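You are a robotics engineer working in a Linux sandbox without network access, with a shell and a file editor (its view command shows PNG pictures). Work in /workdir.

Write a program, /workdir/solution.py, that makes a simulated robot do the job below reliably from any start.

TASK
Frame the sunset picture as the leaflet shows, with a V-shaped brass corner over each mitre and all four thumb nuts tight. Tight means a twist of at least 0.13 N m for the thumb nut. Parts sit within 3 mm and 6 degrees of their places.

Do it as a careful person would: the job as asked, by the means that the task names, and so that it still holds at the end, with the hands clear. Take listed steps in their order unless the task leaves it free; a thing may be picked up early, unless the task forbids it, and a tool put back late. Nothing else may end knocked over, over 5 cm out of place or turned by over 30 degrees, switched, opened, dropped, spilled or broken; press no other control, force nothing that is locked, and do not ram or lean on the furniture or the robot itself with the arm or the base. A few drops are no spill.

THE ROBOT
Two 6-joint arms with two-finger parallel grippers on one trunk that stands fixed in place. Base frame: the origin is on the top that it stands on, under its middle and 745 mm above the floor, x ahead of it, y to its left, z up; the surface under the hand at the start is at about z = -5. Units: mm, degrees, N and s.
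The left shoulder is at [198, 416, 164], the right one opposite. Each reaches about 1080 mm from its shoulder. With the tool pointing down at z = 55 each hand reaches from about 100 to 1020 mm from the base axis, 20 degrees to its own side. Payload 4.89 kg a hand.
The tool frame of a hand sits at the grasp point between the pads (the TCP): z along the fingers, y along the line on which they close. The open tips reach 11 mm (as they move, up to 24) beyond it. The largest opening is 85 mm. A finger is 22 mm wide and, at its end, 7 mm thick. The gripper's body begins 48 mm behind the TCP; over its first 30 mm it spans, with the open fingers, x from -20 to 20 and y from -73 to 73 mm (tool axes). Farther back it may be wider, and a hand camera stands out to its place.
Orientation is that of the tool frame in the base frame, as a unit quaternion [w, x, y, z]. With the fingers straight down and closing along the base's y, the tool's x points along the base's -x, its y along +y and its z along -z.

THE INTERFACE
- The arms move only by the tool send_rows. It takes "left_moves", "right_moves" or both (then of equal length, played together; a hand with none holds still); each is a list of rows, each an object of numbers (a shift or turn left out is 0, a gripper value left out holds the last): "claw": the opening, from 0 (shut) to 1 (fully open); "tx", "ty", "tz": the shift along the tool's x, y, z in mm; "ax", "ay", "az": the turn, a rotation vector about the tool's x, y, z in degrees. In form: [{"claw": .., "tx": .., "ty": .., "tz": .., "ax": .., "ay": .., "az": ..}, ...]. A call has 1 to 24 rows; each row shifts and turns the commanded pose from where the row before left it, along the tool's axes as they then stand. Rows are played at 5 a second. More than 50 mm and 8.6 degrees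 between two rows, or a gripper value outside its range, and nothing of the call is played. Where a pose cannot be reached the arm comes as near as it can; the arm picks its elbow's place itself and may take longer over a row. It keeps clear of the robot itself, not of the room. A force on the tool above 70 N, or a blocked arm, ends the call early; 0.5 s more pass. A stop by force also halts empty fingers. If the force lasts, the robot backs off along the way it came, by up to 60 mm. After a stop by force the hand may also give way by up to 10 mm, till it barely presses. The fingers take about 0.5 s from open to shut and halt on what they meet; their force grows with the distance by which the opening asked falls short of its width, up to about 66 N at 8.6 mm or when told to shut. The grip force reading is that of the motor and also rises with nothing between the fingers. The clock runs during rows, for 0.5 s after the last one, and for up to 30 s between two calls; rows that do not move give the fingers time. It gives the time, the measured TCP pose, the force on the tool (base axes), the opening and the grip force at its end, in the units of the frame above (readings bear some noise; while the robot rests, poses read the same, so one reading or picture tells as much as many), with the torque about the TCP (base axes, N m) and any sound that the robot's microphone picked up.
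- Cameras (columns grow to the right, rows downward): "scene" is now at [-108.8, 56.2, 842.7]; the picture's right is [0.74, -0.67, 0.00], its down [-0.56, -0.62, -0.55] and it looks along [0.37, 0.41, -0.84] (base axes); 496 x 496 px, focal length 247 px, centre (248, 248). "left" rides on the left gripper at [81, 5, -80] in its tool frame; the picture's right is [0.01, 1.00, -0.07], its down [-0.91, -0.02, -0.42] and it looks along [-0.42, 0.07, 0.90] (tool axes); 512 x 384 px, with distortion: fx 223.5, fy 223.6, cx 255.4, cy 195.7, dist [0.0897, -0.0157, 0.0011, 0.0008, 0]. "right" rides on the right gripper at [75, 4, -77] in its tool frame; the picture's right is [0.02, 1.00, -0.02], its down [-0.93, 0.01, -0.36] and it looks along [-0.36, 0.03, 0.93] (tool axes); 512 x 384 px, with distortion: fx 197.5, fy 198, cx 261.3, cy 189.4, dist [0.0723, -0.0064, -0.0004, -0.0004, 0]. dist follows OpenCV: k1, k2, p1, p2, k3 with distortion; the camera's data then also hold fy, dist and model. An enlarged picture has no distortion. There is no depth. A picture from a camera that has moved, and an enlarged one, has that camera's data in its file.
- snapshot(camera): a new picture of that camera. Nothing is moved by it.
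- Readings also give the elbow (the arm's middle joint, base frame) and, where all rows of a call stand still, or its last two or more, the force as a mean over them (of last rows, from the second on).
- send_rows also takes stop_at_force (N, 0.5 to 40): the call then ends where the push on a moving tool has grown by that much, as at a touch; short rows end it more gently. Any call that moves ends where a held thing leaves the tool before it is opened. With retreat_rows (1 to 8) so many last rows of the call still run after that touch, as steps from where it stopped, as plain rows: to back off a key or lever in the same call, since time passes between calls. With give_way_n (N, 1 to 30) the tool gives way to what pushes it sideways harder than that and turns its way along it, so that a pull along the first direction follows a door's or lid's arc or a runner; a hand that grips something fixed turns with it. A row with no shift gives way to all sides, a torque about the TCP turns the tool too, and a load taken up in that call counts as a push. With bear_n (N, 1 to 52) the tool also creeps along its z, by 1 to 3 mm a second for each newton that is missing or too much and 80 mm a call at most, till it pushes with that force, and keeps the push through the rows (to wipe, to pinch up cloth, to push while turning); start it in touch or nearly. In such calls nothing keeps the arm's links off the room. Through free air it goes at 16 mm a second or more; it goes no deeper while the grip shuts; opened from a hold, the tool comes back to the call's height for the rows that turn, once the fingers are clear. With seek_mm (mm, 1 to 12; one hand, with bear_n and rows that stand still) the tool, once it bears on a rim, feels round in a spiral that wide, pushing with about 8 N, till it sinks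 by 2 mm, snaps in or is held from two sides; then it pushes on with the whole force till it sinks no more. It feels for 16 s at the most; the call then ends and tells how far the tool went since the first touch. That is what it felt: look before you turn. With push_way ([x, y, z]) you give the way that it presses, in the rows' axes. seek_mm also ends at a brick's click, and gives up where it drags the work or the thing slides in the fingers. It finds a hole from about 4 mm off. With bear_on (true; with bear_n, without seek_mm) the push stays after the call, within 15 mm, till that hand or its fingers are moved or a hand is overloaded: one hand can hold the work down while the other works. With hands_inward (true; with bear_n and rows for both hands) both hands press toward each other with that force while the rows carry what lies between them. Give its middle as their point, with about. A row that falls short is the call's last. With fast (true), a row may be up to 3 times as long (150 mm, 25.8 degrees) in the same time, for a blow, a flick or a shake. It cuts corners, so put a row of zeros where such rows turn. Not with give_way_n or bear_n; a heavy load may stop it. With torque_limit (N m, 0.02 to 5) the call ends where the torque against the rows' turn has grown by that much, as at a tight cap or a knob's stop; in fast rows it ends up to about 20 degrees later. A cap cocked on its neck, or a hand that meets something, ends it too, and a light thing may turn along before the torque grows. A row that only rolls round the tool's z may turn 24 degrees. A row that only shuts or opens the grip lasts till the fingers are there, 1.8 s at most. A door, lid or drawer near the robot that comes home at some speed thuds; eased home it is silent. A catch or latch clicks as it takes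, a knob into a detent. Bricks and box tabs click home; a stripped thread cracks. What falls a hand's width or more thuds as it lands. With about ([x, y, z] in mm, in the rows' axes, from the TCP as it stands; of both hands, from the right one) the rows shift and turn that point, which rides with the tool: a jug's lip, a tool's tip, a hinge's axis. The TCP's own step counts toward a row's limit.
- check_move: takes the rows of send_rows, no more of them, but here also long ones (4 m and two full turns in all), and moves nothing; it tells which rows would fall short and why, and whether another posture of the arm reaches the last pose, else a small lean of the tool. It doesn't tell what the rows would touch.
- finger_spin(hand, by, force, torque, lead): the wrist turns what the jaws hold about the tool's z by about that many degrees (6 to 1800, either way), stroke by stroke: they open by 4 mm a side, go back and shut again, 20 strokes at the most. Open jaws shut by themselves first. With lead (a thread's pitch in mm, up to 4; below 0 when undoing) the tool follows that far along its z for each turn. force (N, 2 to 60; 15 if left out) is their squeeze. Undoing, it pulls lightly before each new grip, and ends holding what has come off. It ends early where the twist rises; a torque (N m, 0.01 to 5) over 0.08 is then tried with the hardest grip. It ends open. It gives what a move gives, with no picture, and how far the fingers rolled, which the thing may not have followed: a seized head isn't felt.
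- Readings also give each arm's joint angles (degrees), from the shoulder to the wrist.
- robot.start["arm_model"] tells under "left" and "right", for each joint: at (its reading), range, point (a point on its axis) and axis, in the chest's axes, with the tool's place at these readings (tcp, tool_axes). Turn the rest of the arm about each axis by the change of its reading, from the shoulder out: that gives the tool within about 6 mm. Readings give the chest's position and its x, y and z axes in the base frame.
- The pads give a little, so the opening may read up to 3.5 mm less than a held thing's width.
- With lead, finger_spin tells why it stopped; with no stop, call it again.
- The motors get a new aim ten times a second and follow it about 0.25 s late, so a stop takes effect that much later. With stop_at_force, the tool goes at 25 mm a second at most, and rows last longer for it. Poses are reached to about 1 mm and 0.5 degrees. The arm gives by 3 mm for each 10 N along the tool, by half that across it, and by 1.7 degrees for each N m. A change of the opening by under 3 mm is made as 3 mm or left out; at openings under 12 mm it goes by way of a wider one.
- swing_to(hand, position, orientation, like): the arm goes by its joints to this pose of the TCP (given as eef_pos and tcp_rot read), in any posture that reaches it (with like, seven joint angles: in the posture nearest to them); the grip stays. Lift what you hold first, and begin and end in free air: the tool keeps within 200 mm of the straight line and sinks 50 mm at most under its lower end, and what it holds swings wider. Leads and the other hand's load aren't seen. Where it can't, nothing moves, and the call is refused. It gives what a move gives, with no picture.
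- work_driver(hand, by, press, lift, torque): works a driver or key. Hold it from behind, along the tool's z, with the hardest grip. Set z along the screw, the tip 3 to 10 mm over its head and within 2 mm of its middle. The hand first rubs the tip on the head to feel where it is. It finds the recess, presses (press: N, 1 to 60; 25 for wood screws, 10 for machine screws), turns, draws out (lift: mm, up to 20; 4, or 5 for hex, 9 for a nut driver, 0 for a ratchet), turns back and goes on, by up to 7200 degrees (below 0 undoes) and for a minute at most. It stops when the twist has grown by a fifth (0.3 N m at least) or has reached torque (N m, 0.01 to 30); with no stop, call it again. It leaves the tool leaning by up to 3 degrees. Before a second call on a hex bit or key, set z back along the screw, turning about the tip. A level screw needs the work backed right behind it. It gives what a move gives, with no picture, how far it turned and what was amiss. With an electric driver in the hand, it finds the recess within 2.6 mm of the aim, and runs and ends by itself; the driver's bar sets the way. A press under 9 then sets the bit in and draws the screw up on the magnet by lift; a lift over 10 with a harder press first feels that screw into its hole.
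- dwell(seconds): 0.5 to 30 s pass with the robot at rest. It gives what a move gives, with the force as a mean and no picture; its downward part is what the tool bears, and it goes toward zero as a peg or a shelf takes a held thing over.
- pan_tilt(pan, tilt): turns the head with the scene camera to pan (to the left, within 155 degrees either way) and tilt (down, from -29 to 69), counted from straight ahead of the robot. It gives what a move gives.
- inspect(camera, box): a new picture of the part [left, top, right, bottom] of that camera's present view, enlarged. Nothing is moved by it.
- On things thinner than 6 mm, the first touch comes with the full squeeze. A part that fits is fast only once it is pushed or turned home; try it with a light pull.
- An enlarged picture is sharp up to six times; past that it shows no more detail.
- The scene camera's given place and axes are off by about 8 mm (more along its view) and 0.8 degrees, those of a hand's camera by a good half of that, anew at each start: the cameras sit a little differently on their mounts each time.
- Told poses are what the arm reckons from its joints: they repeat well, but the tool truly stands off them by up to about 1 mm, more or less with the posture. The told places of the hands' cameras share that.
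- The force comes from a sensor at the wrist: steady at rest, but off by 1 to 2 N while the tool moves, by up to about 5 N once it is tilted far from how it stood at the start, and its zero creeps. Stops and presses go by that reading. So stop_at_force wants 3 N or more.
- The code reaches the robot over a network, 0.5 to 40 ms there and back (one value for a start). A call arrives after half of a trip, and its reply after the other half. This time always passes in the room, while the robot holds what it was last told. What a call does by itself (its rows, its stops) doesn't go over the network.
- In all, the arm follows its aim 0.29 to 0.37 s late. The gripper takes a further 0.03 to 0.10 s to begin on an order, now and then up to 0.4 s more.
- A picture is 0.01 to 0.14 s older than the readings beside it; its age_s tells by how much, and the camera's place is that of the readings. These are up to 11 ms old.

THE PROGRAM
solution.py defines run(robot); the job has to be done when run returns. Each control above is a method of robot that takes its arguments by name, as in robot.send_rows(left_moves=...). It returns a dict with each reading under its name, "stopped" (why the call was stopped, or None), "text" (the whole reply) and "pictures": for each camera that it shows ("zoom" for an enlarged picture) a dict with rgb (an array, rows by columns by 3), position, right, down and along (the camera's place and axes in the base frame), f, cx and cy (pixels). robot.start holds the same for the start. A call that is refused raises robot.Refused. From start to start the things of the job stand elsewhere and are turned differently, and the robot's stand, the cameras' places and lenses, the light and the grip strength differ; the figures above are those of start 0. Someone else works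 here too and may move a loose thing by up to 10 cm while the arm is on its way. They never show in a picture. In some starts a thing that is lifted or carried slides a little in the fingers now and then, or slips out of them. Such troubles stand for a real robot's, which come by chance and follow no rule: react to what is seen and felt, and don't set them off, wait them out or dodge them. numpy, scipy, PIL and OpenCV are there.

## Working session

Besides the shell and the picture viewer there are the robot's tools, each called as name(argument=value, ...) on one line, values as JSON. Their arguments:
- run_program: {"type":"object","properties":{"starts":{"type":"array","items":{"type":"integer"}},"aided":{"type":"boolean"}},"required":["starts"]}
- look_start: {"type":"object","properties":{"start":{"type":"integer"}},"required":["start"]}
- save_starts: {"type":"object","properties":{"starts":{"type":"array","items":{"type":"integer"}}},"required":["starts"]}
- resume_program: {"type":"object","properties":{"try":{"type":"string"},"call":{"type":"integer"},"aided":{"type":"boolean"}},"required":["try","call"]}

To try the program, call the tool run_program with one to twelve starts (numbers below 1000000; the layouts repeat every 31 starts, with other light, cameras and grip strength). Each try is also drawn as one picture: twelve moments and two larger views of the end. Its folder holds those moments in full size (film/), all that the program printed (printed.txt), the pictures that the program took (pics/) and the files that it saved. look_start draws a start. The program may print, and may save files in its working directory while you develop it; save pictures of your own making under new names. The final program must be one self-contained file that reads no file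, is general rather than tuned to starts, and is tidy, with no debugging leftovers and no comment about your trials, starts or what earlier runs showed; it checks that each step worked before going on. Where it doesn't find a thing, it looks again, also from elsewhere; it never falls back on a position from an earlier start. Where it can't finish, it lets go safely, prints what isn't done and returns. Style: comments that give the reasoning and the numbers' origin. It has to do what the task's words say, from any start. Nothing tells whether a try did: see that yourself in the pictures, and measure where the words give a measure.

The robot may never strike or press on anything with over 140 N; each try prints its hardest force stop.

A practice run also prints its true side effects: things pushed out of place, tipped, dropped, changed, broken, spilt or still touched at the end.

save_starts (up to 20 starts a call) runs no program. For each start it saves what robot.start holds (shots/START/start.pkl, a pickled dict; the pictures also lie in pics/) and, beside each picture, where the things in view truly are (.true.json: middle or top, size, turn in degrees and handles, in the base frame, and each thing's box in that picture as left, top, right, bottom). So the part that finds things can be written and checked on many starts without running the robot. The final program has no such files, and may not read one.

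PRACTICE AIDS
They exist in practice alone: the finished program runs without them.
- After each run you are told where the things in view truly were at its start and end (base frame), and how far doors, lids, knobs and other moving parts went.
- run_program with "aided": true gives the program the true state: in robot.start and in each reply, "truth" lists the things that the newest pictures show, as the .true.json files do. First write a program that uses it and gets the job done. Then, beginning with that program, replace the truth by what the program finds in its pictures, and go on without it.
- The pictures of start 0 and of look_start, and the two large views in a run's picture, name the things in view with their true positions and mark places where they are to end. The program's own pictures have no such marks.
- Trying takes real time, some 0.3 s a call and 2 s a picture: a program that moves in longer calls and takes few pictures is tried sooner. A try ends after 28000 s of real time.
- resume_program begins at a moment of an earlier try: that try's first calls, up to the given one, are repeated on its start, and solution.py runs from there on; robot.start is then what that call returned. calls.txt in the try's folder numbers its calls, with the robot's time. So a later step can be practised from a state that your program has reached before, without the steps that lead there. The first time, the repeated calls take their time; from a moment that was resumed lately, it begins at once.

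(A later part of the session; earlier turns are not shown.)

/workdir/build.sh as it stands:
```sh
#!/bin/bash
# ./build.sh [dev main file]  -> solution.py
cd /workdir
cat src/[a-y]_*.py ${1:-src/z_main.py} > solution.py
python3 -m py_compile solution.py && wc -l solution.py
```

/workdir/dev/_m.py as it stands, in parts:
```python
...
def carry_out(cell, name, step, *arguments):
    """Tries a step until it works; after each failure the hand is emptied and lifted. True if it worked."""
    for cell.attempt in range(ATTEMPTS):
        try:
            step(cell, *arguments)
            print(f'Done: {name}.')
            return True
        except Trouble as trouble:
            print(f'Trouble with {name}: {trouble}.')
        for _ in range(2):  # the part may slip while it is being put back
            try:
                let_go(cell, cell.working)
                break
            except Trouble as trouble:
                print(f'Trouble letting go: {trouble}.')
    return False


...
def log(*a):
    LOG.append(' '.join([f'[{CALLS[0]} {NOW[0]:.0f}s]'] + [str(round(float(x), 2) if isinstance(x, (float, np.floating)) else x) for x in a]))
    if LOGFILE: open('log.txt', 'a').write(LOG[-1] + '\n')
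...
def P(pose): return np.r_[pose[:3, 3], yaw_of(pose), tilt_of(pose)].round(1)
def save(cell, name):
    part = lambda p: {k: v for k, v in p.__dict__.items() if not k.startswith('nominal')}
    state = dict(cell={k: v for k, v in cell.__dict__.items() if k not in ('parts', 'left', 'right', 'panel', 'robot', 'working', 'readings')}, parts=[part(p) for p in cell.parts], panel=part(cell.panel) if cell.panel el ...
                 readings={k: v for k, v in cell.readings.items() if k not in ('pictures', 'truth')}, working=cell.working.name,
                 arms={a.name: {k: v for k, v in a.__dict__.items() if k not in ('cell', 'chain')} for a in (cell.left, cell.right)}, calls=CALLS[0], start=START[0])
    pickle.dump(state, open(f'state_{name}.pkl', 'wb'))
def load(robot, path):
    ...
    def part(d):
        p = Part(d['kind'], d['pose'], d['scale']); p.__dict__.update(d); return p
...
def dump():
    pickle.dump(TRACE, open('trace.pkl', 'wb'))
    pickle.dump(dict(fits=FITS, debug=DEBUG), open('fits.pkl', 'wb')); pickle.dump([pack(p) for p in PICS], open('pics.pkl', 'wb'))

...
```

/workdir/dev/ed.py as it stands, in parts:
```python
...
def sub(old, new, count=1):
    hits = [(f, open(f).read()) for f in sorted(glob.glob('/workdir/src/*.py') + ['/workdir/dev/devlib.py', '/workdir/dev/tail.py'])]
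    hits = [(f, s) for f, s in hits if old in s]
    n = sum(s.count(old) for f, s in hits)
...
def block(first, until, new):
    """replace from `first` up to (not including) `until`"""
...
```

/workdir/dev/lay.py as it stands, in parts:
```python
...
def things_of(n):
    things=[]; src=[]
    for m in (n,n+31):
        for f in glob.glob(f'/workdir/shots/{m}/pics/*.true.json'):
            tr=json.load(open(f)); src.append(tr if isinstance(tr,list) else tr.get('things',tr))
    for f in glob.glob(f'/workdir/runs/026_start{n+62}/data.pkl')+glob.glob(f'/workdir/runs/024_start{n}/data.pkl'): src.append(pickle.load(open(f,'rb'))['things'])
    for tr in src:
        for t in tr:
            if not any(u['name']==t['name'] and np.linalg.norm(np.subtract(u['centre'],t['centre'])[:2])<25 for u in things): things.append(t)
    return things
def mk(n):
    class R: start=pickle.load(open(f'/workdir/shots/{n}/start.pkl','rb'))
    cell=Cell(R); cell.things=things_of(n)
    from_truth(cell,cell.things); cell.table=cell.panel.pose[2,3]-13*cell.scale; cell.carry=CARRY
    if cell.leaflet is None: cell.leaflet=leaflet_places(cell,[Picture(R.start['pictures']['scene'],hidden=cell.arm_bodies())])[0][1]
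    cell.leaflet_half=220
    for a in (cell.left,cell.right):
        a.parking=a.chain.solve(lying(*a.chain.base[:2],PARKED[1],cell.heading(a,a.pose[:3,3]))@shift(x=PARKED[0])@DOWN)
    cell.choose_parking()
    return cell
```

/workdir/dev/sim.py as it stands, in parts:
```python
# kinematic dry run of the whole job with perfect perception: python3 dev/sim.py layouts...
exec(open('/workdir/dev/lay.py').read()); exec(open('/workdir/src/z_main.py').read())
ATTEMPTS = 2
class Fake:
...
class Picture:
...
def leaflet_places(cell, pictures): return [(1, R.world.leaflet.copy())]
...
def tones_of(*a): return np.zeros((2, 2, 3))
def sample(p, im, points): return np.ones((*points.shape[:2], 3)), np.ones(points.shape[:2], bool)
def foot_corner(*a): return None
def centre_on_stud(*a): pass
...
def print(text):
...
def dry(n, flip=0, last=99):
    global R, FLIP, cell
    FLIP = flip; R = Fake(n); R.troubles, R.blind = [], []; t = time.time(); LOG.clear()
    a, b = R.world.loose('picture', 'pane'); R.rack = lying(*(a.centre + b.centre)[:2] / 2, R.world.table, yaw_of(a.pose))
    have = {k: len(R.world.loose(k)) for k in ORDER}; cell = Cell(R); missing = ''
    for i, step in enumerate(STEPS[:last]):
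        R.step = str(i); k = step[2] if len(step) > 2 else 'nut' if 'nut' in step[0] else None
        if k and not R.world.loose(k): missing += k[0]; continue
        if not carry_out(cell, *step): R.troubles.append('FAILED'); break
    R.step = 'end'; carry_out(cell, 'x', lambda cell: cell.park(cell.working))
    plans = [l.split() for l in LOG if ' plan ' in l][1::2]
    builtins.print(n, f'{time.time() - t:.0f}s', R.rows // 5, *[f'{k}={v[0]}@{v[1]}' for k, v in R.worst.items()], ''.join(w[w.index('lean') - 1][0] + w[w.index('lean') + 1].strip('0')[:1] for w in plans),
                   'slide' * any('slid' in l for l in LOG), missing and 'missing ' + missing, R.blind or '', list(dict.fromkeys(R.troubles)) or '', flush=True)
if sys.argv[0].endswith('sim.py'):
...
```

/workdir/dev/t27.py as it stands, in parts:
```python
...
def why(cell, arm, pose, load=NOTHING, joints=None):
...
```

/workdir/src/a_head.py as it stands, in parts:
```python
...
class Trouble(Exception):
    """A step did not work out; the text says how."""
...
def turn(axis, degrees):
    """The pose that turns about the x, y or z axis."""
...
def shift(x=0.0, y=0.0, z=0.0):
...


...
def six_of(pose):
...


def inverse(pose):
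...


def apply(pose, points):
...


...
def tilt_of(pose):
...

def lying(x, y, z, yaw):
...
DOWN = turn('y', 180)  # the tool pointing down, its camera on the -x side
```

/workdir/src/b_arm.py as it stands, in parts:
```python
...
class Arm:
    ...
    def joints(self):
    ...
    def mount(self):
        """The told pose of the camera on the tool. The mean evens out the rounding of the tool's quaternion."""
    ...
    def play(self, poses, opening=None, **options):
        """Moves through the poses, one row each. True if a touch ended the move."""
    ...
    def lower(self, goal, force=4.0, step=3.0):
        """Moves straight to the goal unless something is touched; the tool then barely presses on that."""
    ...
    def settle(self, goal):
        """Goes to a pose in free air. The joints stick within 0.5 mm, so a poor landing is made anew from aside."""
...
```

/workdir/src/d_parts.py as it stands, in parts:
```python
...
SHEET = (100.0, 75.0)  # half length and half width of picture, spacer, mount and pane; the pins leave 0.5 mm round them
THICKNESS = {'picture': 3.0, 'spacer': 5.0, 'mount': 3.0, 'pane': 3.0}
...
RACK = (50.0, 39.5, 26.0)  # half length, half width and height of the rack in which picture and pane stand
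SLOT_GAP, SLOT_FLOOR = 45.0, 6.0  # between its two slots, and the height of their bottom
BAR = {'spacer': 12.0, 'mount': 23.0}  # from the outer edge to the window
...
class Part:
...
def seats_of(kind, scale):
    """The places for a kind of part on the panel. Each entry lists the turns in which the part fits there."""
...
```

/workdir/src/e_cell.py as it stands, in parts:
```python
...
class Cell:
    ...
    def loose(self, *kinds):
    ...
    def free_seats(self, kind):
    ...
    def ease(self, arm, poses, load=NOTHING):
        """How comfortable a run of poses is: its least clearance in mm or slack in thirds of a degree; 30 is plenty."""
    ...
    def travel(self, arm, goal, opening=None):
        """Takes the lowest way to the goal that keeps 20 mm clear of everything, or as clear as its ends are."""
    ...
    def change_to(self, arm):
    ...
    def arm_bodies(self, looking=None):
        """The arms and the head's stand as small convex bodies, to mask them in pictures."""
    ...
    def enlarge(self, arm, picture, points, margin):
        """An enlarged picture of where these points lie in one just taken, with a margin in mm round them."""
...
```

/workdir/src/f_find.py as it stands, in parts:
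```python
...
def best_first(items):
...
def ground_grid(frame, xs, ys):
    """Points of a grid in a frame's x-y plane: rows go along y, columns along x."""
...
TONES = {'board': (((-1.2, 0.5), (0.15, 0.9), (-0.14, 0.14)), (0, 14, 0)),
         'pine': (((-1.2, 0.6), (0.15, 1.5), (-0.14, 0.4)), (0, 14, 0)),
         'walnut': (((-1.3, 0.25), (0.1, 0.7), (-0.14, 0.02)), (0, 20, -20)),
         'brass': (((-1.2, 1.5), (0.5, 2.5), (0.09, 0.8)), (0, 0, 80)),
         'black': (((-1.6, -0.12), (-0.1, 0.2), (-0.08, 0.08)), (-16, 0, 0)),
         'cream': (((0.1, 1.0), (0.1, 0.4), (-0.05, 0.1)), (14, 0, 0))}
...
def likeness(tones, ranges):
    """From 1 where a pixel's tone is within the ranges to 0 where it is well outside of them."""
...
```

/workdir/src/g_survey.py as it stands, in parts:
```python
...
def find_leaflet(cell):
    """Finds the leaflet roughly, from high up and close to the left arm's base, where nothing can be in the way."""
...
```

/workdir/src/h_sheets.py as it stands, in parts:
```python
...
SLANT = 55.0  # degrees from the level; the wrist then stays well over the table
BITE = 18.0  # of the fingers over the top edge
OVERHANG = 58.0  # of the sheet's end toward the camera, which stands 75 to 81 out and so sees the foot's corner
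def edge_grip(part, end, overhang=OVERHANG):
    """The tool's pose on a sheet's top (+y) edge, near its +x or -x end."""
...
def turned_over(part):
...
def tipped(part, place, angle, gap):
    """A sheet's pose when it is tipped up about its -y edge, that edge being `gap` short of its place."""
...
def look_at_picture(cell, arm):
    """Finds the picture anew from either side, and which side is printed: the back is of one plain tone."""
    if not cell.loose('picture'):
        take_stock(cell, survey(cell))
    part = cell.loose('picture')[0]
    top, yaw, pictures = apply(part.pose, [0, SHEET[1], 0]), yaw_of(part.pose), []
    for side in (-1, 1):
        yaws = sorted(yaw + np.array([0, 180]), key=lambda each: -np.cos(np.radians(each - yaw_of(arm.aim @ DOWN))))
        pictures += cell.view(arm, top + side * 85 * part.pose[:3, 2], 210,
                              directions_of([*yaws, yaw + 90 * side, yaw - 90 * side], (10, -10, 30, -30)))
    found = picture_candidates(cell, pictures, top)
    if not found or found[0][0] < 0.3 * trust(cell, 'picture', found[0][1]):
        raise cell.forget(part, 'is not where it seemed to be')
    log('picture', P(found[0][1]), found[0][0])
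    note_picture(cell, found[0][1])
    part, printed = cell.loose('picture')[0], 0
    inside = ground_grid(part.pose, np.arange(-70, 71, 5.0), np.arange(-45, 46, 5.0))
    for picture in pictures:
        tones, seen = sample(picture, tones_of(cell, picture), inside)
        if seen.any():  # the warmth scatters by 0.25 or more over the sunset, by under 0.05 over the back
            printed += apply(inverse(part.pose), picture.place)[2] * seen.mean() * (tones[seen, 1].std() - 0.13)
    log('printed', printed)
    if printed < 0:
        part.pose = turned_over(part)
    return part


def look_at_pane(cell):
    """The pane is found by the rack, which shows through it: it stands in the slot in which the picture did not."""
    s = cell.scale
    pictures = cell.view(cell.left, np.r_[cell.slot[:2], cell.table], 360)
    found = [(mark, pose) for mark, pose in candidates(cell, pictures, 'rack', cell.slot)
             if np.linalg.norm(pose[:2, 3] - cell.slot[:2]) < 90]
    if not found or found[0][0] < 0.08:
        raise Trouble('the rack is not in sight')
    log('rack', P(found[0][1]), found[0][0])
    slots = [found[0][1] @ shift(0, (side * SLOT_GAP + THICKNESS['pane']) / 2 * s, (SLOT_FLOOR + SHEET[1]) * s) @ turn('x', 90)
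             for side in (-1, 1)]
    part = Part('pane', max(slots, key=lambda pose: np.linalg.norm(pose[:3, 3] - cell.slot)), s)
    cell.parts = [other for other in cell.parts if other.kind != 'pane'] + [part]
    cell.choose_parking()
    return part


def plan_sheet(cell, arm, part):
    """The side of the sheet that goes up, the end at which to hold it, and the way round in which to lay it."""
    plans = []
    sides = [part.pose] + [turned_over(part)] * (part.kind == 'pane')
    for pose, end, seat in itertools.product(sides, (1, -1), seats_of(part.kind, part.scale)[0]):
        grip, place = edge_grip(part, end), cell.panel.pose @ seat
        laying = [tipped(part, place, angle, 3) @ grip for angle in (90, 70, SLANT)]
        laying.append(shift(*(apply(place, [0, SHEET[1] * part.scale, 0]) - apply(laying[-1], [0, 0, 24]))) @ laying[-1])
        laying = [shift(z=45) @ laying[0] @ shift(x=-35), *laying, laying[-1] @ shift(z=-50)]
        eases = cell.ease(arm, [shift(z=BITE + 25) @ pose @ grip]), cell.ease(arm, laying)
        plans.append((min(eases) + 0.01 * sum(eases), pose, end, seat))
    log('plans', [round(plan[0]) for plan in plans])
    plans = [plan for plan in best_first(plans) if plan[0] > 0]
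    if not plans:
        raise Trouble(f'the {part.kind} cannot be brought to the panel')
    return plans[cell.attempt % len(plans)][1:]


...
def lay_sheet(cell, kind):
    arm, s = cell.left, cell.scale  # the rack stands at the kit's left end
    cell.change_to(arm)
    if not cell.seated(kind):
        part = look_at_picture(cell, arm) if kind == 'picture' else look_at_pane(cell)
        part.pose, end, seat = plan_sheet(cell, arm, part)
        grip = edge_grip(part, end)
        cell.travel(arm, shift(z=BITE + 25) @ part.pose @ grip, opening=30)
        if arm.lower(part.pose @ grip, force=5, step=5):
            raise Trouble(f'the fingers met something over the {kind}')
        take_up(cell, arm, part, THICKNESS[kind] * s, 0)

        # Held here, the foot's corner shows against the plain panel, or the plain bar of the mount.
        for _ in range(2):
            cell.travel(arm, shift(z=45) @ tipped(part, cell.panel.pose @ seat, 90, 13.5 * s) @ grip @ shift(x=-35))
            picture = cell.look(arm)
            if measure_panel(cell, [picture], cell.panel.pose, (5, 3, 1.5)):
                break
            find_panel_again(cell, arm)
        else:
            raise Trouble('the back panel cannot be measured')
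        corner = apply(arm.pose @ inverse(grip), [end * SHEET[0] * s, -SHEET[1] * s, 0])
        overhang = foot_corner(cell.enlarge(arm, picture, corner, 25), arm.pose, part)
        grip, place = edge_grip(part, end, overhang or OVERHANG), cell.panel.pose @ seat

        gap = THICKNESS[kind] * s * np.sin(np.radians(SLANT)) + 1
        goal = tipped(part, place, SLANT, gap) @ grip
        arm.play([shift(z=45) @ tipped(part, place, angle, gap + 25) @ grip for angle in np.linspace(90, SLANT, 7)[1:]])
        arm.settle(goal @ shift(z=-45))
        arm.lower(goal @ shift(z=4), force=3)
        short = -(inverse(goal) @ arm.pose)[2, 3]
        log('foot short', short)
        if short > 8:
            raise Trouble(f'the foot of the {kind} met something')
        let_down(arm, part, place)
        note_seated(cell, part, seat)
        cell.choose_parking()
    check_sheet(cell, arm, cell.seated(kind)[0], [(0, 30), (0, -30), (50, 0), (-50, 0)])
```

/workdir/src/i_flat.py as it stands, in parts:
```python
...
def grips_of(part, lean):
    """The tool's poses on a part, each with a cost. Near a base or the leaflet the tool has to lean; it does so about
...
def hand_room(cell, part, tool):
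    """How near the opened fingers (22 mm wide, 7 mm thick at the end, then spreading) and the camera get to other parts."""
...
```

```bash
cd /workdir && cat dev/devlib.py dev/off.py dev/p.sh dev/p5.py dev/t27.py | cut -c1-260
```

```text
import pickle, os, time, traceback, builtins
np.set_printoptions(suppress=True, precision=2, linewidth=200)
TRACE = []; CALLS = [0]; TRUTH = {}; DEBUG = []; START = [None]; NOW = [0]; LOG = []; T0 = time.time()
def log(*a):
    LOG.append(' '.join([f'[{CALLS[0]} {NOW[0]:.0f}s]'] + [str(round(float(x), 2) if isinstance(x, (float, np.floating)) else x) for x in a]))
    if LOGFILE: open('log.txt', 'a').write(LOG[-1] + '\n')
LOGFILE = False
_call = Cell.call
def call(self, name, **kw):
    CALLS[0] += 1
    r = _call(self, name, **kw); NOW[0] = r.get('time', NOW[0])
    if r.get('truth'): TRUTH['now'] = r['truth']
    TRACE.append(dict(call=CALLS[0], name=name, args=kw, **{k: v for k, v in r.items() if k != 'pictures'}))
    for line in r.get('text', '').split('\n'):
        if any(w in line.lower() for w in ('sound', 'heard', 'left the', 'slid', 'short', 'thud', 'crack', 'click')): log('   TEXT', line[:200])
    return r
Cell.call = call
def P(pose): return np.r_[pose[:3, 3], yaw_of(pose), tilt_of(pose)].round(1)
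def save(cell, name):
    part = lambda p: {k: v for k, v in p.__dict__.items() if not k.startswith('nominal')}
    state = dict(cell={k: v for k, v in cell.__dict__.items() if k not in ('parts', 'left', 'right', 'panel', 'robot', 'working', 'readings')}, parts=[part(p) for p in cell.parts], panel=part(cell.panel) if cell.panel else None,
                 readings={k: v for k, v in cell.readings.items() if k not in ('pictures', 'truth')}, working=cell.working.name,
                 arms={a.name: {k: v for k, v in a.__dict__.items() if k not in ('cell', 'chain')} for a in (cell.left, cell.right)}, calls=CALLS[0], start=START[0])
    pickle.dump(state, open(f'state_{name}.pkl', 'wb'))
def load(robot, path):
    state = pickle.load(open(path, 'rb'))
    class Fake: start = state['start']
    cell = Cell(Fake); cell.robot = robot; START[0] = state['start']
    cell.__dict__.update(state['cell']); cell.readings.update(state['readings']); cell.readings.update(robot and robot.start or {}); cell.working = getattr(cell, state['working'])
    def part(d):
        p = Part(d['kind'], d['pose'], d['scale']); p.__dict__.update(d); return p
    cell.parts = [part(d) for d in state['parts']]; cell.panel = part(state['panel']) if state['panel'] else None
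    for a in (cell.left, cell.right): a.__dict__.update(state['arms'][a.name])
    CALLS[0] = state['calls']
    return cell
NAMES = {'frame back panel': 'panel', 'sunset picture': 'picture', 'black spacer': 'spacer', 'cream window mount': 'mount', 'clear pane': 'pane',
         'long frame rail': 'long rail', 'short frame rail': 'short rail', 'brass corner': 'corner', 'thumb nut': 'nut'}
def truth_pose(t, s):
    k = NAMES[t['name']]; T = lying(*t['centre'], t['yaw'])
    if k == 'panel': return T @ shift(z=(13 - 24.25) * s)
    if k in ('picture', 'pane') and t['tilt'] > 45: return T @ turn('x', 90) @ shift(z=-1.5 * s)
    if k in THICKNESS: return T @ shift(z=-THICKNESS[k] / 2 * s)
    if k in RAIL_HALF: return T @ turn('z', 180) @ shift(0, -3 * s, -11 * s)
    if k == 'corner': return T @ turn('z', 180) @ shift(17.5 * s, 17.5 * s, -2 * s)
    return T @ shift(z=-6.75 * s)
def from_truth(cell, things):
    s = [t for t in things if t['name'] == 'frame back panel'][0]['size'][0] / 238
    cell.scale = s
    for t in things:
        if t['name'] in NAMES:
            p = Part(NAMES[t['name']], truth_pose(t, s), s)
            if p.kind == 'panel': cell.panel = p
            else: cell.parts.append(p)
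        if t['name'] == 'framing leaflet': cell.leaflet = lying(*t['centre'][:2], t['foot_top_z'][0], t['yaw'] + 90) @ shift(-t['size'][1] / 2)
FITS = []; PICS = []
def pack(p): return dict({k: v for k, v in p.__dict__.items() if k not in ('clear', 'grain')}, rgb=cv2.imencode('.jpg', p.rgb.astype(np.uint8), [cv2.IMWRITE_JPEG_QUALITY, 97, cv2.IMWRITE_JPEG_SAMPLING_FACTOR, cv2.IMWRITE_JPEG_SAMPLING_FACTOR_444])[1])
def unpack(d):
    p = Picture.__new__(Picture); p.__dict__.update(d); p.rgb = cv2.imdecode(d['rgb'], 1).astype(np.float32); return p
_fit_pose = fit_pose
def fit_pose(pictures, outline, pose, spread, reaches=(4, 2, 1), frame=None, hidden=(), tolerance=0.7):
    r = _fit_pose(pictures, outline, pose, spread, reaches, frame, hidden, tolerance)
    if LOGFILE: FITS.append(dict(call=CALLS[0], pictures=[pack(p) for p in pictures], outline=outline.columns(), pose=pose, spread=spread, reaches=reaches, frame=frame, hidden=hidden, tolerance=tolerance, result=r))
    return r
_init = Picture.__init__
def init(self, *a, **k):
    _init(self, *a, **k); self.call = CALLS[0]; self.truth = TRUTH.get('now')
    if LOGFILE: PICS.append(self)
Picture.__init__ = init
def dump():
    pickle.dump(TRACE, open('trace.pkl', 'wb'))
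    pickle.dump(dict(fits=FITS, debug=DEBUG), open('fits.pkl', 'wb')); pickle.dump([pack(p) for p in PICS], open('pics.pkl', 'wb'))
# offline helpers: from dev.off import *
import sys,os,pickle,glob,json
exec(''.join(open(f).read() for f in sorted(glob.glob('/workdir/src/[a-y]_*.py'))))
exec(open('/workdir/dev/devlib.py').read())
from PIL import Image,ImageDraw
def draw(picture,outline=None,points=None,k=1,col=(255,0,255)):
    im=np.clip(picture.rgb,0,255).astype(np.uint8).copy()
    if k!=1: im=cv2.resize(im,None,fx=k,fy=k,interpolation=cv2.INTER_CUBIC)
    for pts,c in ((outline.points if outline is not None else None,col),(points,(0,255,0))):
        if pts is None: continue
        px,d=picture.project(np.asarray(pts,float))
        for p in px[d>5]: cv2.circle(im,tuple(np.round(((p+.5)*k-.5)*8).astype(int)),4,c,-1,cv2.LINE_AA,3)
    return im
def sheet(ims,out='/workdir/dev/m.png',c=3):
    h=max(i.shape[0] for i in ims);w=max(i.shape[1] for i in ims);r=(len(ims)+c-1)//c
    M=np.zeros((h*r,w*min(c,len(ims)),3),np.uint8)
    for k,i in enumerate(ims): M[k//c*h:k//c*h+i.shape[0],k%c*w:k%c*w+i.shape[1]]=i if i.ndim==3 else i[...,None]
    Image.fromarray(M).save(out)
def rectify(picture,frame,xr,yr,step=0.5):
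    xs,ys=np.meshgrid(np.arange(*xr,step),np.arange(*yr,step)[::-1])
    px,d=picture.project(apply(frame,np.stack([xs,ys,0*xs],-1)))
    im=picture.colours(px); im[(px<0).any(-1)|(px>picture.size-1).any(-1)]=0
    return np.clip(im,0,255).astype(np.uint8)
#!/bin/bash
# dev/p.sh probe.py : build a probe with its own run()
cd /workdir; cat src/z_main.py dev/devlib.py $1 > dev/_m.py; ./build.sh dev/_m.py
def run(robot):
    global LOGFILE
    LOGFILE = True
    try:
        cell = load(robot, '/workdir/runs/031_start102/state_6.pkl'); CALLS[0] = 232
        arm, s = cell.left, cell.scale; arm.reset_aim(); arm.load = NOTHING; z0 = cell.table
        def rails(tag):
            builtins.print(tag, arm.pose[:3, 3].round(1), arm.force, [(t['centre'], t['yaw'], t['tilt']) for t in TRUTH['now'] if t['name'] == 'long frame rail'])
        def views(pose):
            for aside in (-70, 0, 70): cell.view(arm, pose[:3, 3] + aside * turn('z', yaw_of(pose))[:3, 1], 200)
        tent = lying(280, -185, 4, -6) @ turn('x', 49) @ shift(0, -3 * s, -11 * s)
        over = lying(368, -43, z0 + 11 * s, 202) @ turn('x', 180) @ shift(0, -3 * s, -11 * s)
        views(over); views(tent); rails('start')
        def drag(pose, contact, pivot, degrees, aside, bear):
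            contact, pivot = (apply(pose, [0, y * s, z * s]) for y, z in (contact, pivot))
            axis = lying(*pivot, yaw_of(pose))
            tools = [lying(*contact, yaw_of(pose)) @ shift(0, aside, tip_reach(0)) @ turn('z', yaw) @ DOWN for yaw in (90, -90)]
            tool = max(tools, key=lambda t: cell.ease(arm, [t]))
            cell.travel(arm, shift(z=25) @ tool, opening=0)
            arm.lower(shift(z=-3) @ tool, force=3); rails('touch'); builtins.print(arm.pose[2, 3] - tool[2, 3])
            first = shift(z=-0.8) @ arm.aim
            path = [shift(*apply(axis @ turn('x', a) @ inverse(axis), contact) - contact) @ first for a in np.linspace(0, degrees, 16)]
            for i in range(0, 16, 4):
                arm.play(path[i:i + 4]); rails('drag')
            arm.rise(40); cell.look(arm); rails('end')
        drag(tent, (16, 22), (4, 0), -49, 0, 0)
        # carry the upside-down rail to a free place
        tool = lying(368, -43, z0 + 3 + tip_reach(26), 22) @ DOWN
        cell.travel(arm, shift(z=40) @ tool @ shift(x=25), opening=40)
        arm.lower(tool @ shift(x=25)); arm.play([arm.aim] * 3); rails('at'); arm.grip(0); hold = inverse(arm.aim) @ over; arm.rise(20); arm.play([arm.aim] * 3); rails('up')
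        place = lying(280, -115, z0 + 11 * s, 180) @ turn('x', 180) @ shift(0, -3 * s, -11 * s)
        arm.line(shift(z=20) @ place @ inverse(hold)); arm.lower(shift(z=-2) @ place @ inverse(hold)); rails('down')
        for sign in (1, -1):
            arm.send([{'tx': 2.0 * sign}] * 5, bear_n=15); rails('friction')
        arm.reset_aim(); arm.line(shift(z=4.5) @ arm.aim); arm.reset_aim(); rails('eased')
        arm.grip(40); arm.rise(40); cell.look(arm); rails('put')
        save(cell, 'put')
        drag(place, (12, 0), (16, 22), 70, -11, 0)
        views(place)
    except Exception: builtins.print(traceback.format_exc()[-700:])
    dump()
exec(open('/workdir/dev/sim.py').read())
def why(cell, arm, pose, load=NOTHING, joints=None):
    c = arm.chain
    slack = c.slack; c.slack = lambda j: 1; j = c.solve(pose) if joints is None else c.follow(pose, joints); c.slack = slack
    if j is None: return 'no ik'
    S = c.spheres(j); o = cell.other(arm); T = o.chain.spheres(o.parking); pts = apply(c.forward(j), np.r_[load, [[0, 0, 15]]])
    def gap(a, ar, b, br): return np.min(np.linalg.norm(a[:, None] - b, axis=2) - np.reshape(ar, (-1, 1)) - br)
    d = dict(slack=3 * c.slack(j), leaf=np.min(cell.leaflet_distance(S) - c.radii), room=cell.room_clearance(arm, j), table=np.min((S[:, 2] - c.radii)[(c.link > 0) & (c.link < 5)]) - cell.table - 55,
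             other=gap(S, c.radii, T, o.chain.radii) - 50, self=gap(S[c.link == 5], c.radii[c.link == 5], S[c.link < 2], c.radii[c.link < 2]), load=gap(pts, 0, S[c.link < 3], c.radii[c.link < 3]), lroom=np.min(cell.room_distance(pts)) + 10)
    return j.round().astype(int).tolist(), {k: round(v) for k, v in d.items() if v < 8}
if __name__ == '__main__':
  for n in (6, 10):
    dry(n); arm = cell.left; part = cell.loose('picture')[0]
    builtins.print('panel', P(cell.panel.pose), 'picture', P(part.pose), 'leaflet', P(cell.leaflet), cell.right.parking.round())
    for end, seat in itertools.product((1, -1), seats_of(part.kind, part.scale)[0]):
        grip, place = edge_grip(part, end), cell.panel.pose @ seat
        laying = [tipped(part, place, angle, 3) @ grip for angle in (90, 70, SLANT)]
        laying.append(shift(*(apply(place, [0, SHEET[1] * part.scale, 0]) - apply(laying[-1], [0, 0, 24]))) @ laying[-1])
        laying = [shift(z=45) @ laying[0] @ shift(x=-35), *laying, laying[-1] @ shift(z=-50)]
        builtins.print(end, [why(cell, arm, p)[1] for p in [shift(z=BITE + 25) @ part.pose @ grip] + laying], why(cell, arm, laying[0])[0], why(cell, arm, laying[-1])[0])
  for n in (21, 22):
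    dry(n); builtins.print('panel', P(cell.panel.pose), 'leaflet', P(cell.leaflet), [P(p.pose) for p in R.world.loose('corner')], [P(cell.panel.pose @ s[0]) for s in cell.free_seats('corner')], [l for l in LOG if 'plan corner' in l or 'slide' in l][::2])
  dry(12); builtins.print('panel', P(cell.panel.pose), 'leaflet', P(cell.leaflet), [(t['name'], t['centre'], t.get('size'), t.get('yaw')) for t in R.world.things if t['name'] not in NAMES])
```

```bash
cd /workdir && python3 - <<'E'
s=open('dev/lay.py').read()
s=s.replace("""    for tr in src:
""","""    if os.path.exists(f'/workdir/dev/things_{n}.pkl'): src.append(pickle.load(open(f'/workdir/dev/things_{n}.pkl','rb')))
    for tr in src:
""")
s=s.replace("""    if cell.leaflet is None: cell.leaflet=leaflet_places(cell,[Picture(R.start['pictures']['scene'],hidden=cell.arm_bodies())])[0][1]
""","""    if cell.leaflet is None:
        f=f'/workdir/dev/leaf_{n}.npy'
        if not os.path.exists(f): np.save(f,leaflet_places(cell,[Picture(R.start['pictures']['scene'],hidden=cell.arm_bodies())])[0][1])
        cell.leaflet=np.load(f)
""")
open('dev/lay.py','w').write(s)
exec(s)
for n in range(31):
    try:
        c=mk(n); print(n,P(c.leaflet)[[0,1,3]],P(c.panel.pose)[[0,1,3]],[P(p.pose)[[0,1,3]] for p in c.loose('picture')],len(c.parts))
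    except Exception as e: print(n,repr(e))
E
sed -i 's/^  for n in (21, 22):/  for n in ():/; s/^  dry(12)/  if 0: dry(12)/' dev/t27.py; python3 dev/t27.py
```

```text
0 [502.6 598.1   3. ] [211. 660.  88.] [array([ 259.1, 1064.4, -178. ])] 16
1 [541.9  -4.1   5. ] [220.  27.  -7.] [array([ 283.1,  459.6, -175. ])] 16
2 [542.2  91.6  -4. ] [375. 185. -91.] [array([371.1, 631.6,  -4. ])] 16
3 [527.1  70.8   2. ] [268. 107. -90.] [array([292.9, 549.4,   2. ])] 16
4 [494.  -15.7  -6. ] [298.  21.  68.] [array([345.1, 535.4,  -6. ])] 16
5 [503.  43.   0.] [295. 126. -89.] [array([294. , 525.4, 180. ])] 16
6 [518.1 160.1   3. ] [264. 324. -82.] [array([282.9, 696.4,   3. ])] 16
7 [543.2 -45.8  -7. ] [358.  67. -98.] [array([400.2, 506.5,  -7. ])] 16
8 [552.1  85.1   6. ] [255. 203.  -6.] [array([ 294.1,  628.5, -177. ])] 16
9 [516.   25.3   1. ] [ 257.   62. -177.] [array([ 298. ,  527.6, -180. ])] 16
10 [497.1 -45.9   3. ] [284.   9. -90.] [array([264. , 432.4,   2. ])] 16
11 [565.  484.3  -6. ] [319. 588. -14.] [array([410.2, 992.5,  -6. ])] 16
12 [776.2 412.9 -38. ] [546. 645. -48.] [array([878. , 919.2, -38. ])] 16
13 [525. 280.  -4.] [292. 380. -93.] [array([312. , 824.5,  -1. ])] 15
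14 [531.7   0.6   4. ] [327.  63. -91.] [array([282.9, 470.6,   4. ])] 14
15 [552.5  10.9  -8. ] [317. 144. -10.] [array([391.1, 505.4,  -6. ])] 15
16 [535.7 -99.9  -7. ] [355.   6. -92.] [array([382.1, 427.4,  -6. ])] 12
17 [501.1  37.9   3. ] [313. 172. 177.] [array([ 291. ,  560.6, -180. ])] 14
18 [ 525.9 -102.4   -5. ] [309.  67. -90.] [array([353.9, 473.4, 178. ])] 14
19 [561.9  64.9   2. ] [300. 128. -75.] [array([261.8, 582.5,   7. ])] 14
20 [552.9  75.1  -6. ] [332. 183. 168.] [array([385.1, 624.5,  -4. ])] 15
21 [569.7 230.    2. ] [347. 299. -86.] [array([326. , 765.5,   1. ])] 14
22 [555. -55.   2.] [ 280.   15. -179.] [array([256.8, 513.5,   6. ])] 15
23 [516.7 -29.1  -4. ] [330.  78. -85.] [] 12
24 [539.9 105.9   5. ] [304. 164. -85.] [] 13
25 [522.1 -71.7  -2. ] [232. -16. -93.] [array([303. , 413.5, 180. ])] 13
26 [543.9  25.8  -8. ] [221. 141. 178.] [array([385.2, 529.4,  -6. ])] 15
27 [550.7  45.   -4. ] [340. 141. -92.] [array([375.1, 597.6,  -5. ])] 15
28 [517.1 144.9  -6. ] [272. 236. -11.] [array([382.2, 647.5,  -6. ])] 15
29 [537.7 -97.3  -7. ] [242.  21. 174.] [array([378.8, 431.5, 173. ])] 14
30 [546.  -19.3   6. ] [328.  44. -81.] [] 12
6 1s 56 leaflet=155@0 sheet=85@end arm=185@0     ['1: the picture cannot be brought to the panel.', 'FAILED']
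panel [264.  324.    9.6 -82.    0. ] picture [282.9 696.4  73.    3.   90. ] leaflet [518.1 160.1  -2.5   3.    0. ] [-144.  -24.   96.   72.   90.  -24.]
1 [{}, {'slack': -21}, {'slack': 3}, {}, {}, {}, {}] [-13, -62, 140, 78, 90, 85] [-9, 8, 123, 96, 91, 89]
1 [{}, {}, {}, {'slack': -58, 'self': 7}, 'o', 'o', {'slack': -145, 'table': -44, 'self': -43}] [-10, -33, 135, 101, 90, -92] [33, -103, 170, 94, 112, -54]
-1 [{}, {'slack': -21}, {'slack': -56, 'self': -37}, {}, {}, {}, {}] [-13, -62, 140, 78, 90, -95] [-9, 8, 123, 96, 91, -91]
-1 [{}, {}, {}, {}, {'slack': -43}, 'o', {'slack': -145, 'table': -44, 'self': -23}] [-10, -33, 135, 101, 90, 88] [33, -103, 170, 94, 112, 126]
10 1s 55 leaflet=108@0 sheet=19@0 arm=80@0     ['1: the picture cannot be brought to the panel.', 'FAILED']
panel [284.    9.   12.4 -90.    0. ] picture [264.  432.4  76.    2.   90. ] leaflet [497.1 -45.9   0.1   3.    0. ] [-144.  -24.   96.   72.   90.  -24.]
1 [{'room': -7}, {}, {}, {}, {}, {}, {}] [52, -6, 117, 111, 90, 142] [28, 28, 95, 92, 74, 114]
1 [{'room': -7}, {}, {}, {}, {}, {}, {'room': -13}] [39, 3, 108, 111, 90, -51] [75, 10, 136, 157, 124, -18]
-1 [{'slack': -26, 'room': -55}, {}, {}, {}, {}, {}, {}] [51, -7, 117, 111, 90, -39] [28, 28, 95, 92, 74, -66]
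-1 [{'slack': -26, 'room': -55}, {}, {}, {}, {}, {}, {'room': -13}] [39, 3, 108, 111, 90, 129] [75, 10, 136, 157, 124, 162]
```

```bash
cd /workdir && cp -r src old/src_ctx5 && cat dev/ed.py && python3 - <<'E'
exec(open('dev/ed.py').read())
block('def plan_sheet(', 'def foot_corner(', '''def tipping_way(part, place, bar):
    """A carried sheet's poses from upright to its slant. Upright, its foot is over the near or the far bar of the mount,
    or over the bare panel there, so that it shows against a plain ground."""
    first = (SHEET[1] + bar * (SHEET[1] - BAR['mount'] / 2) + THICKNESS[part.kind] / 2) * part.scale
    return [shift(z=45) @ tipped(part, place, angle, gap) for angle, gap in np.linspace((90, first), (SLANT, 28), 7)]


def plan_sheet(cell, arm, part):
    """The side of the sheet that goes up, the end at which to hold it, the tool's lean toward that end (which keeps the
    shoulder off a rack close by, or brings a far one within reach), the way round in which to lay it, and over which bar."""
    plans = []
    sides = [part.pose] + [turned_over(part)] * (part.kind == 'pane')
    for pose, end, lean, seat, bar in itertools.product(sides, (1, -1), (0, 15, 25), seats_of(part.kind, part.scale)[0], (-1, 1)):
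        grip, place = edge_grip(part, end) @ turn('y', -lean), cell.panel.pose @ seat
        laying = [each @ grip for each in (*tipping_way(part, place, bar)[::2], tipped(part, place, SLANT, 3))]
        laying.append(shift(*(apply(place, [0, SHEET[1] * part.scale, 0]) - apply(laying[-1], [0, 0, 24]))) @ laying[-1])
        laying = [shift(*-35 * end * place[:3, 0]) @ laying[0], *laying, laying[-1] @ shift(z=-50)]
        eases = cell.ease(arm, [shift(z=BITE + 25) @ pose @ grip]), cell.ease(arm, laying)
        if min(eases) > 0:
            plans.append((min(*eases, 15) + 0.01 * sum(eases) - lean / 3 - bar, pose, end, turn('y', -lean), seat, bar))
    log('plans', [(round(plan[0]), plan[2], round(tilt_of(plan[3])), plan[5]) for plan in best_first(plans)[:3]])
    if not plans:
        raise Trouble(f'the {part.kind} cannot be brought to the panel')
    return best_first(plans)[cell.attempt % len(plans)][1:]


''')
sub('''        part.pose, end, seat = plan_sheet(cell, arm, part)
        grip = edge_grip(part, end)
''','''        part.pose, end, lean, seat, bar = plan_sheet(cell, arm, part)
        grip = edge_grip(part, end) @ lean
''')
sub('''        # Held here, the foot's corner shows against the plain panel, or the plain bar of the mount.
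        for _ in range(2):
            cell.travel(arm, shift(z=45) @ tipped(part, cell.panel.pose @ seat, 90, 13.5 * s) @ grip @ shift(x=-35))
''','''        for _ in range(2):
            cell.travel(arm, tipping_way(part, cell.panel.pose @ seat, bar)[0] @ shift(x=-35 * end) @ grip)
''')
sub('''        overhang = foot_corner(cell.enlarge(arm, picture, corner, 25), arm.pose, part)
        grip, place = edge_grip(part, end, overhang or OVERHANG), cell.panel.pose @ seat

        gap = THICKNESS[kind] * s * np.sin(np.radians(SLANT)) + 1
        goal = tipped(part, place, SLANT, gap) @ grip
        arm.play([shift(z=45) @ tipped(part, place, angle, gap + 25) @ grip for angle in np.linspace(90, SLANT, 7)[1:]])
        arm.settle(goal @ shift(z=-45))
        arm.lower(goal @ shift(z=4), force=3)
''','''        overhang = foot_corner(cell.enlarge(arm, picture, corner, 25), arm.pose @ inverse(lean), part)
        grip, place = edge_grip(part, end, overhang or OVERHANG) @ lean, cell.panel.pose @ seat

        standing = tipped(part, place, SLANT, THICKNESS[kind] * s * np.sin(np.radians(SLANT)) + 1)
        goal = standing @ grip
        arm.play([pose @ grip for pose in tipping_way(part, place, bar)[1:]])
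        arm.settle(standing @ shift(y=45) @ grip)
        arm.lower(standing @ shift(y=-4) @ grip, force=3)
''')
block('''    part, printed = cell.loose('picture')[0], 0''', 'def look_at_pane', '''    part, printed, wood = cell.loose('picture')[0], 0, 0
    inside = ground_grid(part.pose, np.arange(-70, 71, 5.0), np.arange(-45, 46, 5.0))
    rack_top = part.pose @ shift(y=(RACK[2] - SLOT_FLOOR - SHEET[1]) * cell.scale) @ turn('x', 90)
    for picture in pictures:
        tones, aside = tones_of(cell, picture), apply(inverse(part.pose), picture.place)[2]
        values, seen = sample(picture, tones, inside)
        if seen.any():  # the warmth scatters by 0.25 or more over the sunset, by under 0.05 over the back
            printed += aside * seen.mean() * (values[seen, 1].std() - 0.13)
        beside = ground_grid(rack_top, np.arange(-35, 36, 5.0), np.sign(aside) * np.arange(29, 56, 2.0))
        values, seen = sample(picture, likeness(tones, TONES['pine'][0]), beside)
        wood += np.sign(aside) * np.mean(seen * (values - 0.4))  # the rack goes on only toward its second slot
    log('printed', printed, 'wood', wood)
    if abs(wood) > 0.3:
        cell.parts.remove(cell.loose('pane')[int(wood < 0)])
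    if printed < 0:
        part.pose = turned_over(part)
    return part


''')
s=open('dev/sim.py').read()
s=s.replace("FLIP = flip; R = Fake(n);","FLIP = flip % 2; R = Fake(n);")
s=s.replace("    have = {k:","    if flip // 2: a.kind, b.kind = b.kind, a.kind\n    have = {k:")
s=s.replace("def foot_corner(*a)","""def likeness(t, r): return t
_lap = look_at_picture
def look_at_picture(cell, arm):
    p = _lap(cell, arm); cell.parts = [q for q in cell.parts if q.kind != 'pane'] + [Part('pane', R.world.loose('pane')[0].pose, cell.scale)]; return p
def foot_corner(*a)""")
s=s.replace("def sample(p, im, points): return np.ones((*points.shape[:2], 3)),","def sample(p, im, points): return np.ones((*points.shape[:2], 3) if points.shape[1] > 20 else points.shape[:2]),")
s=s.replace("'slide' * any(","[l.split('plans ')[1][1:].split(')')[0][1:] for l in LOG if 'plans ' in l], 'slide' * any(")
open('dev/sim.py','w').write(s)
E
export OMP_NUM_THREADS=1 OPENBLAS_NUM_THREADS=1; (python3 dev/sim.py 6 37 68 99 12 43 & python3 dev/sim.py 10 41 72 103 74 105; wait) | cut -c1-250
```

```text
import glob
def sub(old, new, count=1):
    hits = [(f, open(f).read()) for f in sorted(glob.glob('/workdir/src/*.py') + ['/workdir/dev/devlib.py', '/workdir/dev/tail.py'])]
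    hits = [(f, s) for f, s in hits if old in s]
    n = sum(s.count(old) for f, s in hits)
    assert n == count, (n, old[:80])
    for f, s in hits: open(f, 'w').write(s.replace(old, new))
def block(first, until, new):
    """replace from `first` up to (not including) `until`"""
    hits = [(f, open(f).read()) for f in sorted(glob.glob('/workdir/src/*.py'))]
    hits = [(f, s) for f, s in hits if first in s]
    assert len(hits) == 1 and hits[0][1].count(first) == 1, first
    f, s = hits[0]; a = s.index(first); b = s.index(until, a + 1) if until else len(s)
    open(f, 'w').write(s[:a] + new + s[b:])
10 7s 253 leaflet=43@4 sheet=19@0 arm=71@7 lllll ['16, 1, 0, -1', '17, 1, 0, -1']    ['8: the short rail cannot be brought to a seat.', '9: the short rail cannot be brought to a seat.', 'FAILED']
10 8s 258 leaflet=43@4 sheet=19@0 arm=71@7 lllll ['16, -1, 0, -1', '17, 1, 0, -1']    ['8: the short rail cannot be brought to a seat.', '9: the short rail cannot be brought to a seat.', 'FAILED']
10 8s 256 leaflet=43@4 sheet=19@0 arm=71@7 lllll ['11, 1, 15, -1', '16, 1, 0, -1']    ['8: the short rail cannot be brought to a seat.', '9: the short rail cannot be brought to a seat.', 'FAILED']
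10 9s 259 leaflet=43@4 sheet=19@0 arm=71@7 lllll ['11, -1, 15, -1', '16, 1, 0, -1']    ['8: the short rail cannot be brought to a seat.', '9: the short rail cannot be brought to a seat.', 'FAILED']
12 2s 35 leaflet=104@0 sheet=230@0 arm=185@0  ['', '']   ['1l', '1l'] ['1: the picture cannot be brought to the panel.', 'FAILED']
12 2s 35 leaflet=104@0 sheet=230@0 arm=185@0  ['', '']   ['1l', '1l'] ['1: the picture cannot be brought to the panel.', 'FAILED']
6 37s 496 leaflet=28@18 sheet=130@4 arm=53@15 lllrrl1rrrrllll1 ['15, -1, 0, 1', '15, 1, 0, 1'] slide  ['7r', '7r', '7r'] ['18: the right arm finds no clear way to [223. 314.  92.].', 'FAILED']
6 35s 496 leaflet=28@18 sheet=130@4 arm=53@15 lllrrl1rrrrllll1 ['15, 1, 0, 1', '15, 1, 0, 1'] slide  ['7r', '7r', '7r'] ['18: the right arm finds no clear way to [223. 314.  92.].', 'FAILED']
6 35s 498 leaflet=28@18 sheet=106@4 arm=53@15 lllrrl1rrrrllll1 ['15, 1, 0, 1', '15, -1, 0, 1'] slide  ['7r', '7r', '7r'] ['18: the right arm finds no clear way to [223. 314.  92.].', 'FAILED']
6 38s 501 leaflet=28@18 sheet=106@4 arm=53@15 lllrrl1rrrrllll1 ['15, -1, 0, 1', '15, -1, 0, 1'] slide  ['7r', '7r', '7r'] ['18: the right arm finds no clear way to [223. 314.  92.].', 'FAILED']
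12 2s 43 leaflet=104@0 sheet=230@0 arm=185@0  ['', '']    ['1: the picture cannot be brought to the panel.', 'FAILED']
12 2s 41 leaflet=104@0 sheet=230@0 arm=185@0  ['', '']    ['1: the picture cannot be brought to the panel.', 'FAILED']
```

```bash
cd /workdir && cat > dev/t28.py <<'E'
__name__ = 'x'; exec(open('/workdir/dev/t27.py').read()); pr = builtins.print
pr('lean dir', (edge_grip(Part('pane', np.eye(4), 1), 1) @ turn('y', -15) @ shift(z=-100))[:3, 3])
dry(10, 0, 8); pr(P(cell.panel.pose), P(cell.leaflet), [P(p.pose) for p in cell.loose('short rail')], [P(cell.panel.pose @ s[0]) for s in cell.free_seats('short rail')])
for part in cell.loose('short rail'):
    for arm in (cell.left, cell.right):
        for lean in (0, 30, 45):
            pr(arm.name, lean, [(round(hand_room(cell, part, part.pose @ g)), why(cell, arm, part.pose @ g)[1]) for g, c in grips_of(part, lean)[:4 if lean == 30 else 2]])
dry(6, 0, 18); pr(P(cell.panel.pose), [l for l in LOG if 'slide' in l or 'plan nut' in l][::2], cell.left.joints.round(), cell.left.parking.round(), cell.right.joints.round(), [P(cell.panel.pose @ s[0]) for s in cell.free_seats('nut')])
for k in (0, 2):
    dry(12, k, 1); part = cell.loose('picture')[0]
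    for end in (1, -1):
        pr([why(cell, cell.left, shift(z=43) @ part.pose @ edge_grip(part, end) @ turn('y', -l)) for l in (0, 15, 25)])
pr([why(cell, cell.left, shift(z=43) @ p.pose @ edge_grip(p, -1) @ turn('y', -25) @ turn('x', l)) for p in R.world.loose('picture', 'pane') for l in (-10, -5, 5, 10)])
E
python3 dev/t28.py | cut -c1-420
```

```text
lean dir [ 67.88 177.94   1.5 ]
10 5s 205 leaflet=32@end sheet=19@0 arm=71@7 llll ['16, 1, 0, -1', '17, 1, 0, -1']    
[284.    9.   12.4 -90.    0. ] [497.1 -45.9   0.1   3.    0. ] [array([  39.5, -268.8,   -0.4,   10. ,    0. ]), array([ 290.8, -224.2,   -0.4, -176. ,    0. ])] [array([284. , 106.4,  12.4,   0. ,   0. ]), array([284. , -88.4,  12.4, 180. ,   0. ])]
left 0 [(155, {'other': -32}), (114, {'other': -32})]
left 30 [(151, {'other': -28}), (147, {'other': -25}), (53, {'other': -25}), (151, {'other': -28})]
left 45 [(136, {'other': -20}), (151, {'room': -4, 'other': -25})]
right 0 [(155, {'slack': -63, 'self': -59}), (114, {'slack': -64, 'self': -19})]
right 30 [(151, {'slack': -59}), (147, {'slack': -7, 'self': -69}), (53, {'slack': -7, 'self': -10}), (151, {'slack': -59})]
right 45 [(136, {'self': -40}), (151, {'slack': -38})]
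left 0 [(93, {}), (93, {})]
left 30 [(84, {}), (89, {}), (48, {}), (84, {})]
left 45 [(84, {}), (76, {})]
right 0 [(93, {'slack': 1}), (93, {})]
right 30 [(84, {'slack': -10}), (89, {'slack': -65}), (48, {'slack': -65}), (84, {})]
right 45 [(84, {'slack': -89, 'self': -76}), (76, {})]
6 35s 469 leaflet=31@15 sheet=130@4 arm=53@15 lllrrl1rrrrlll ['15, -1, 0, 1', '15, 1, 0, 1'] slide  ['7r', '7r', '7r'] 
[307.6 229.1   9.6 -82.    0. ] ['[296 279s] slide -104.4 left long rail [100.  30.   0.   0.   0.   0.]', '[366 387s] plan nut left lean 0 [12.6  12.6  12.6   7.53]', '[388 415s] plan nut left lean 0 [12.6  12.6   7.53]', '[410 442s] plan nut left lean 0 [12.6   7.53]'] [-144.  -24.   96.   72.   90.  -24.] [-144.  -24.   96.   72.   90.  -24.] [-144.  -24.   96.   72.   90.  -24.] [array([222.6, 313.8,  33.7, -82. 
12 1s 29 leaflet=104@0 sheet=230@0 arm=173@end  []    
['no ik', 'no ik', 'no ik']
['no ik', 'no ik', 'no ik']
12 1s 29 leaflet=104@0 sheet=230@0 arm=173@end  []    
['no ik', 'no ik', 'no ik']
['no ik', 'no ik', 'no ik']
[([-48, 62, 22, 97, 66, -81], {'slack': -8}), 'no ik', 'no ik', 'no ik', 'no ik', 'no ik', 'no ik', 'no ik']
```

```bash
cd /workdir && cat > dev/p6.py <<'E'
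def run(robot):
    cell = Cell(robot); rng = np.random.default_rng(0); out = []
    try:
        find_leaflet(cell); cell.change_to(cell.left); arm = cell.left
        builtins.print(cell.right.joints)
        for k in range(14):
            yaw, lean, z = rng.uniform(-180, 180), rng.choice([0, 0, 0, 15, 30]), rng.choice([30, 60, 150, 250])
            if k < 2: yaw, lean, z = 10 + 180 * k, 0, 38
            R = turn('z', yaw) @ turn('y', lean) @ DOWN
            try: cell.travel(arm, shift(230, -100, 250) @ R, opening=rng.choice([36, 85]))
            except Trouble: continue
            for az in (10, 35, 60, 85, 100):
                a, b = (lying(60, -420, z, az) @ shift(x=r) for r in (330, 100))
                poses = [shift(230, -100, z) @ R] + [shift(*p) @ R for p in np.linspace(a[:3, 3], b[:3, 3], 23)]
                rows = [dict(zip(('tx', 'ty', 'tz', 'ax', 'ay', 'az'), np.round(six_of(inverse(p) @ q), 2).tolist())) for p, q in zip([arm.aim] + poses, poses)]
                try: r = robot.check_move(left_moves=rows)
                except robot.Refused as e: builtins.print(e); continue
                out.append(dict(poses=poses, text=r['text'], joints=arm.joints, other=cell.right.joints, opening=arm.opening))
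        builtins.print(out[4]['text'][:900])
    except Exception: builtins.print(traceback.format_exc()[-700:])
    pickle.dump((out, {k: v for k, v in robot.start.items()}), open('check.pkl', 'wb'))
E
dev/p.sh dev/p6.py
```

```text
2140 solution.py
```

run_program(starts=[72], aided=true)

```text
start 72: the program ran to its end; ended at 71 s after 98 calls; force stops 0; side effects: none; picture: runs/033_start72/film.png
truly, at the start (base frame, mm): frame back panel middle [284.0, 9.0, 23.0], turned -90.0 degrees; sunset picture middle [264.0, 431.0, 76.0], turned 2.0 degrees; black spacer middle [291.0, 292.0, 14.0], turned -93.0 degrees; cream window mount middle [466.0, 284.0, 13.0], turned -93.0 degrees; clear pane middle [263.0, 473.0, 76.0], turned 2.0 degrees; long frame rail middle [305.0, -145.0, 10.0], turned 10.0 degrees; short frame rail middle [39.0, -266.0, 10.0], turned -170.0 degrees; long frame rail middle [275.0, -314.0, 10.0], turned 7.0 degrees; short frame rail middle [291.0, -227.0, 10.0], turned 4.0 degrees; brass corner middle [307.0, -408.0, 13.0], turned 92.0 degrees; brass corner middle [378.0, -438.0, 13.0], turned 92.0 degrees; brass corner middle [450.0, -475.0, 13.0], turned -109.0 degrees; thumb nut middle [433.0, 95.0, 6.0], turned 12.0 degrees; thumb nut middle [436.0, -43.0, 6.0], turned -72.0 degrees; framing leaflet middle [591.0, -41.0, 129.0], turned -87.0 degrees; corner rest middle [343.0, -431.0, 5.0], turned -112.0 degrees
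truly, at the end (base frame, mm): frame back panel middle [284.0, 9.0, 23.0], turned -90.0 degrees; sunset picture middle [264.0, 431.0, 76.0], turned 2.0 degrees; black spacer middle [291.0, 292.0, 14.0], turned -93.0 degrees; cream window mount middle [466.0, 284.0, 13.0], turned -93.0 degrees; clear pane middle [263.0, 473.0, 76.0], turned 2.0 degrees; long frame rail middle [305.0, -145.0, 10.0], turned 10.0 degrees; short frame rail middle [39.0, -266.0, 10.0], turned -170.0 degrees; long frame rail middle [275.0, -314.0, 10.0], turned 7.0 degrees; short frame rail middle [291.0, -227.0, 10.0], turned 4.0 degrees; brass corner middle [233.0, -386.0, 13.0], turned 62.0 degrees; brass corner middle [307.0, -408.0, 13.0], turned 92.0 degrees; brass corner middle [378.0, -438.0, 13.0], turned 92.0 degrees; brass corner middle [450.0, -475.0, 13.0], turned -109.0 degrees; thumb nut middle [433.0, 95.0, 6.0], turned 12.0 degrees; thumb nut middle [436.0, -43.0, 6.0], turned -72.0 degrees; thumb nut middle [141.0, -8.0, 6.0], turned -18.0 degrees
truly, parts that move: light switch rocker turns from -7 (shut) to 7 (open) degrees: 7 at the start, 7 to 7 on the way, 7 at the end; door lever turns from 0 (shut) to 40 (open) degrees: -0 at the start, -0 to -0 on the way, -0 at the end
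[-143.9  -23.8   96.1   72.2   90.1  -24. ]
left hand would fall short: row 2, 3, 4, 5, 6, 7, 8, 9, 10, 11, 12, 13, 14, 15, 16, 17, 18, 19, 20, 21, 22, 23, 24 (row 2: the arm would meet the robot's body; short by 36.0 mm and 0.0 degrees; no clear posture reaches the last pose from here)
```

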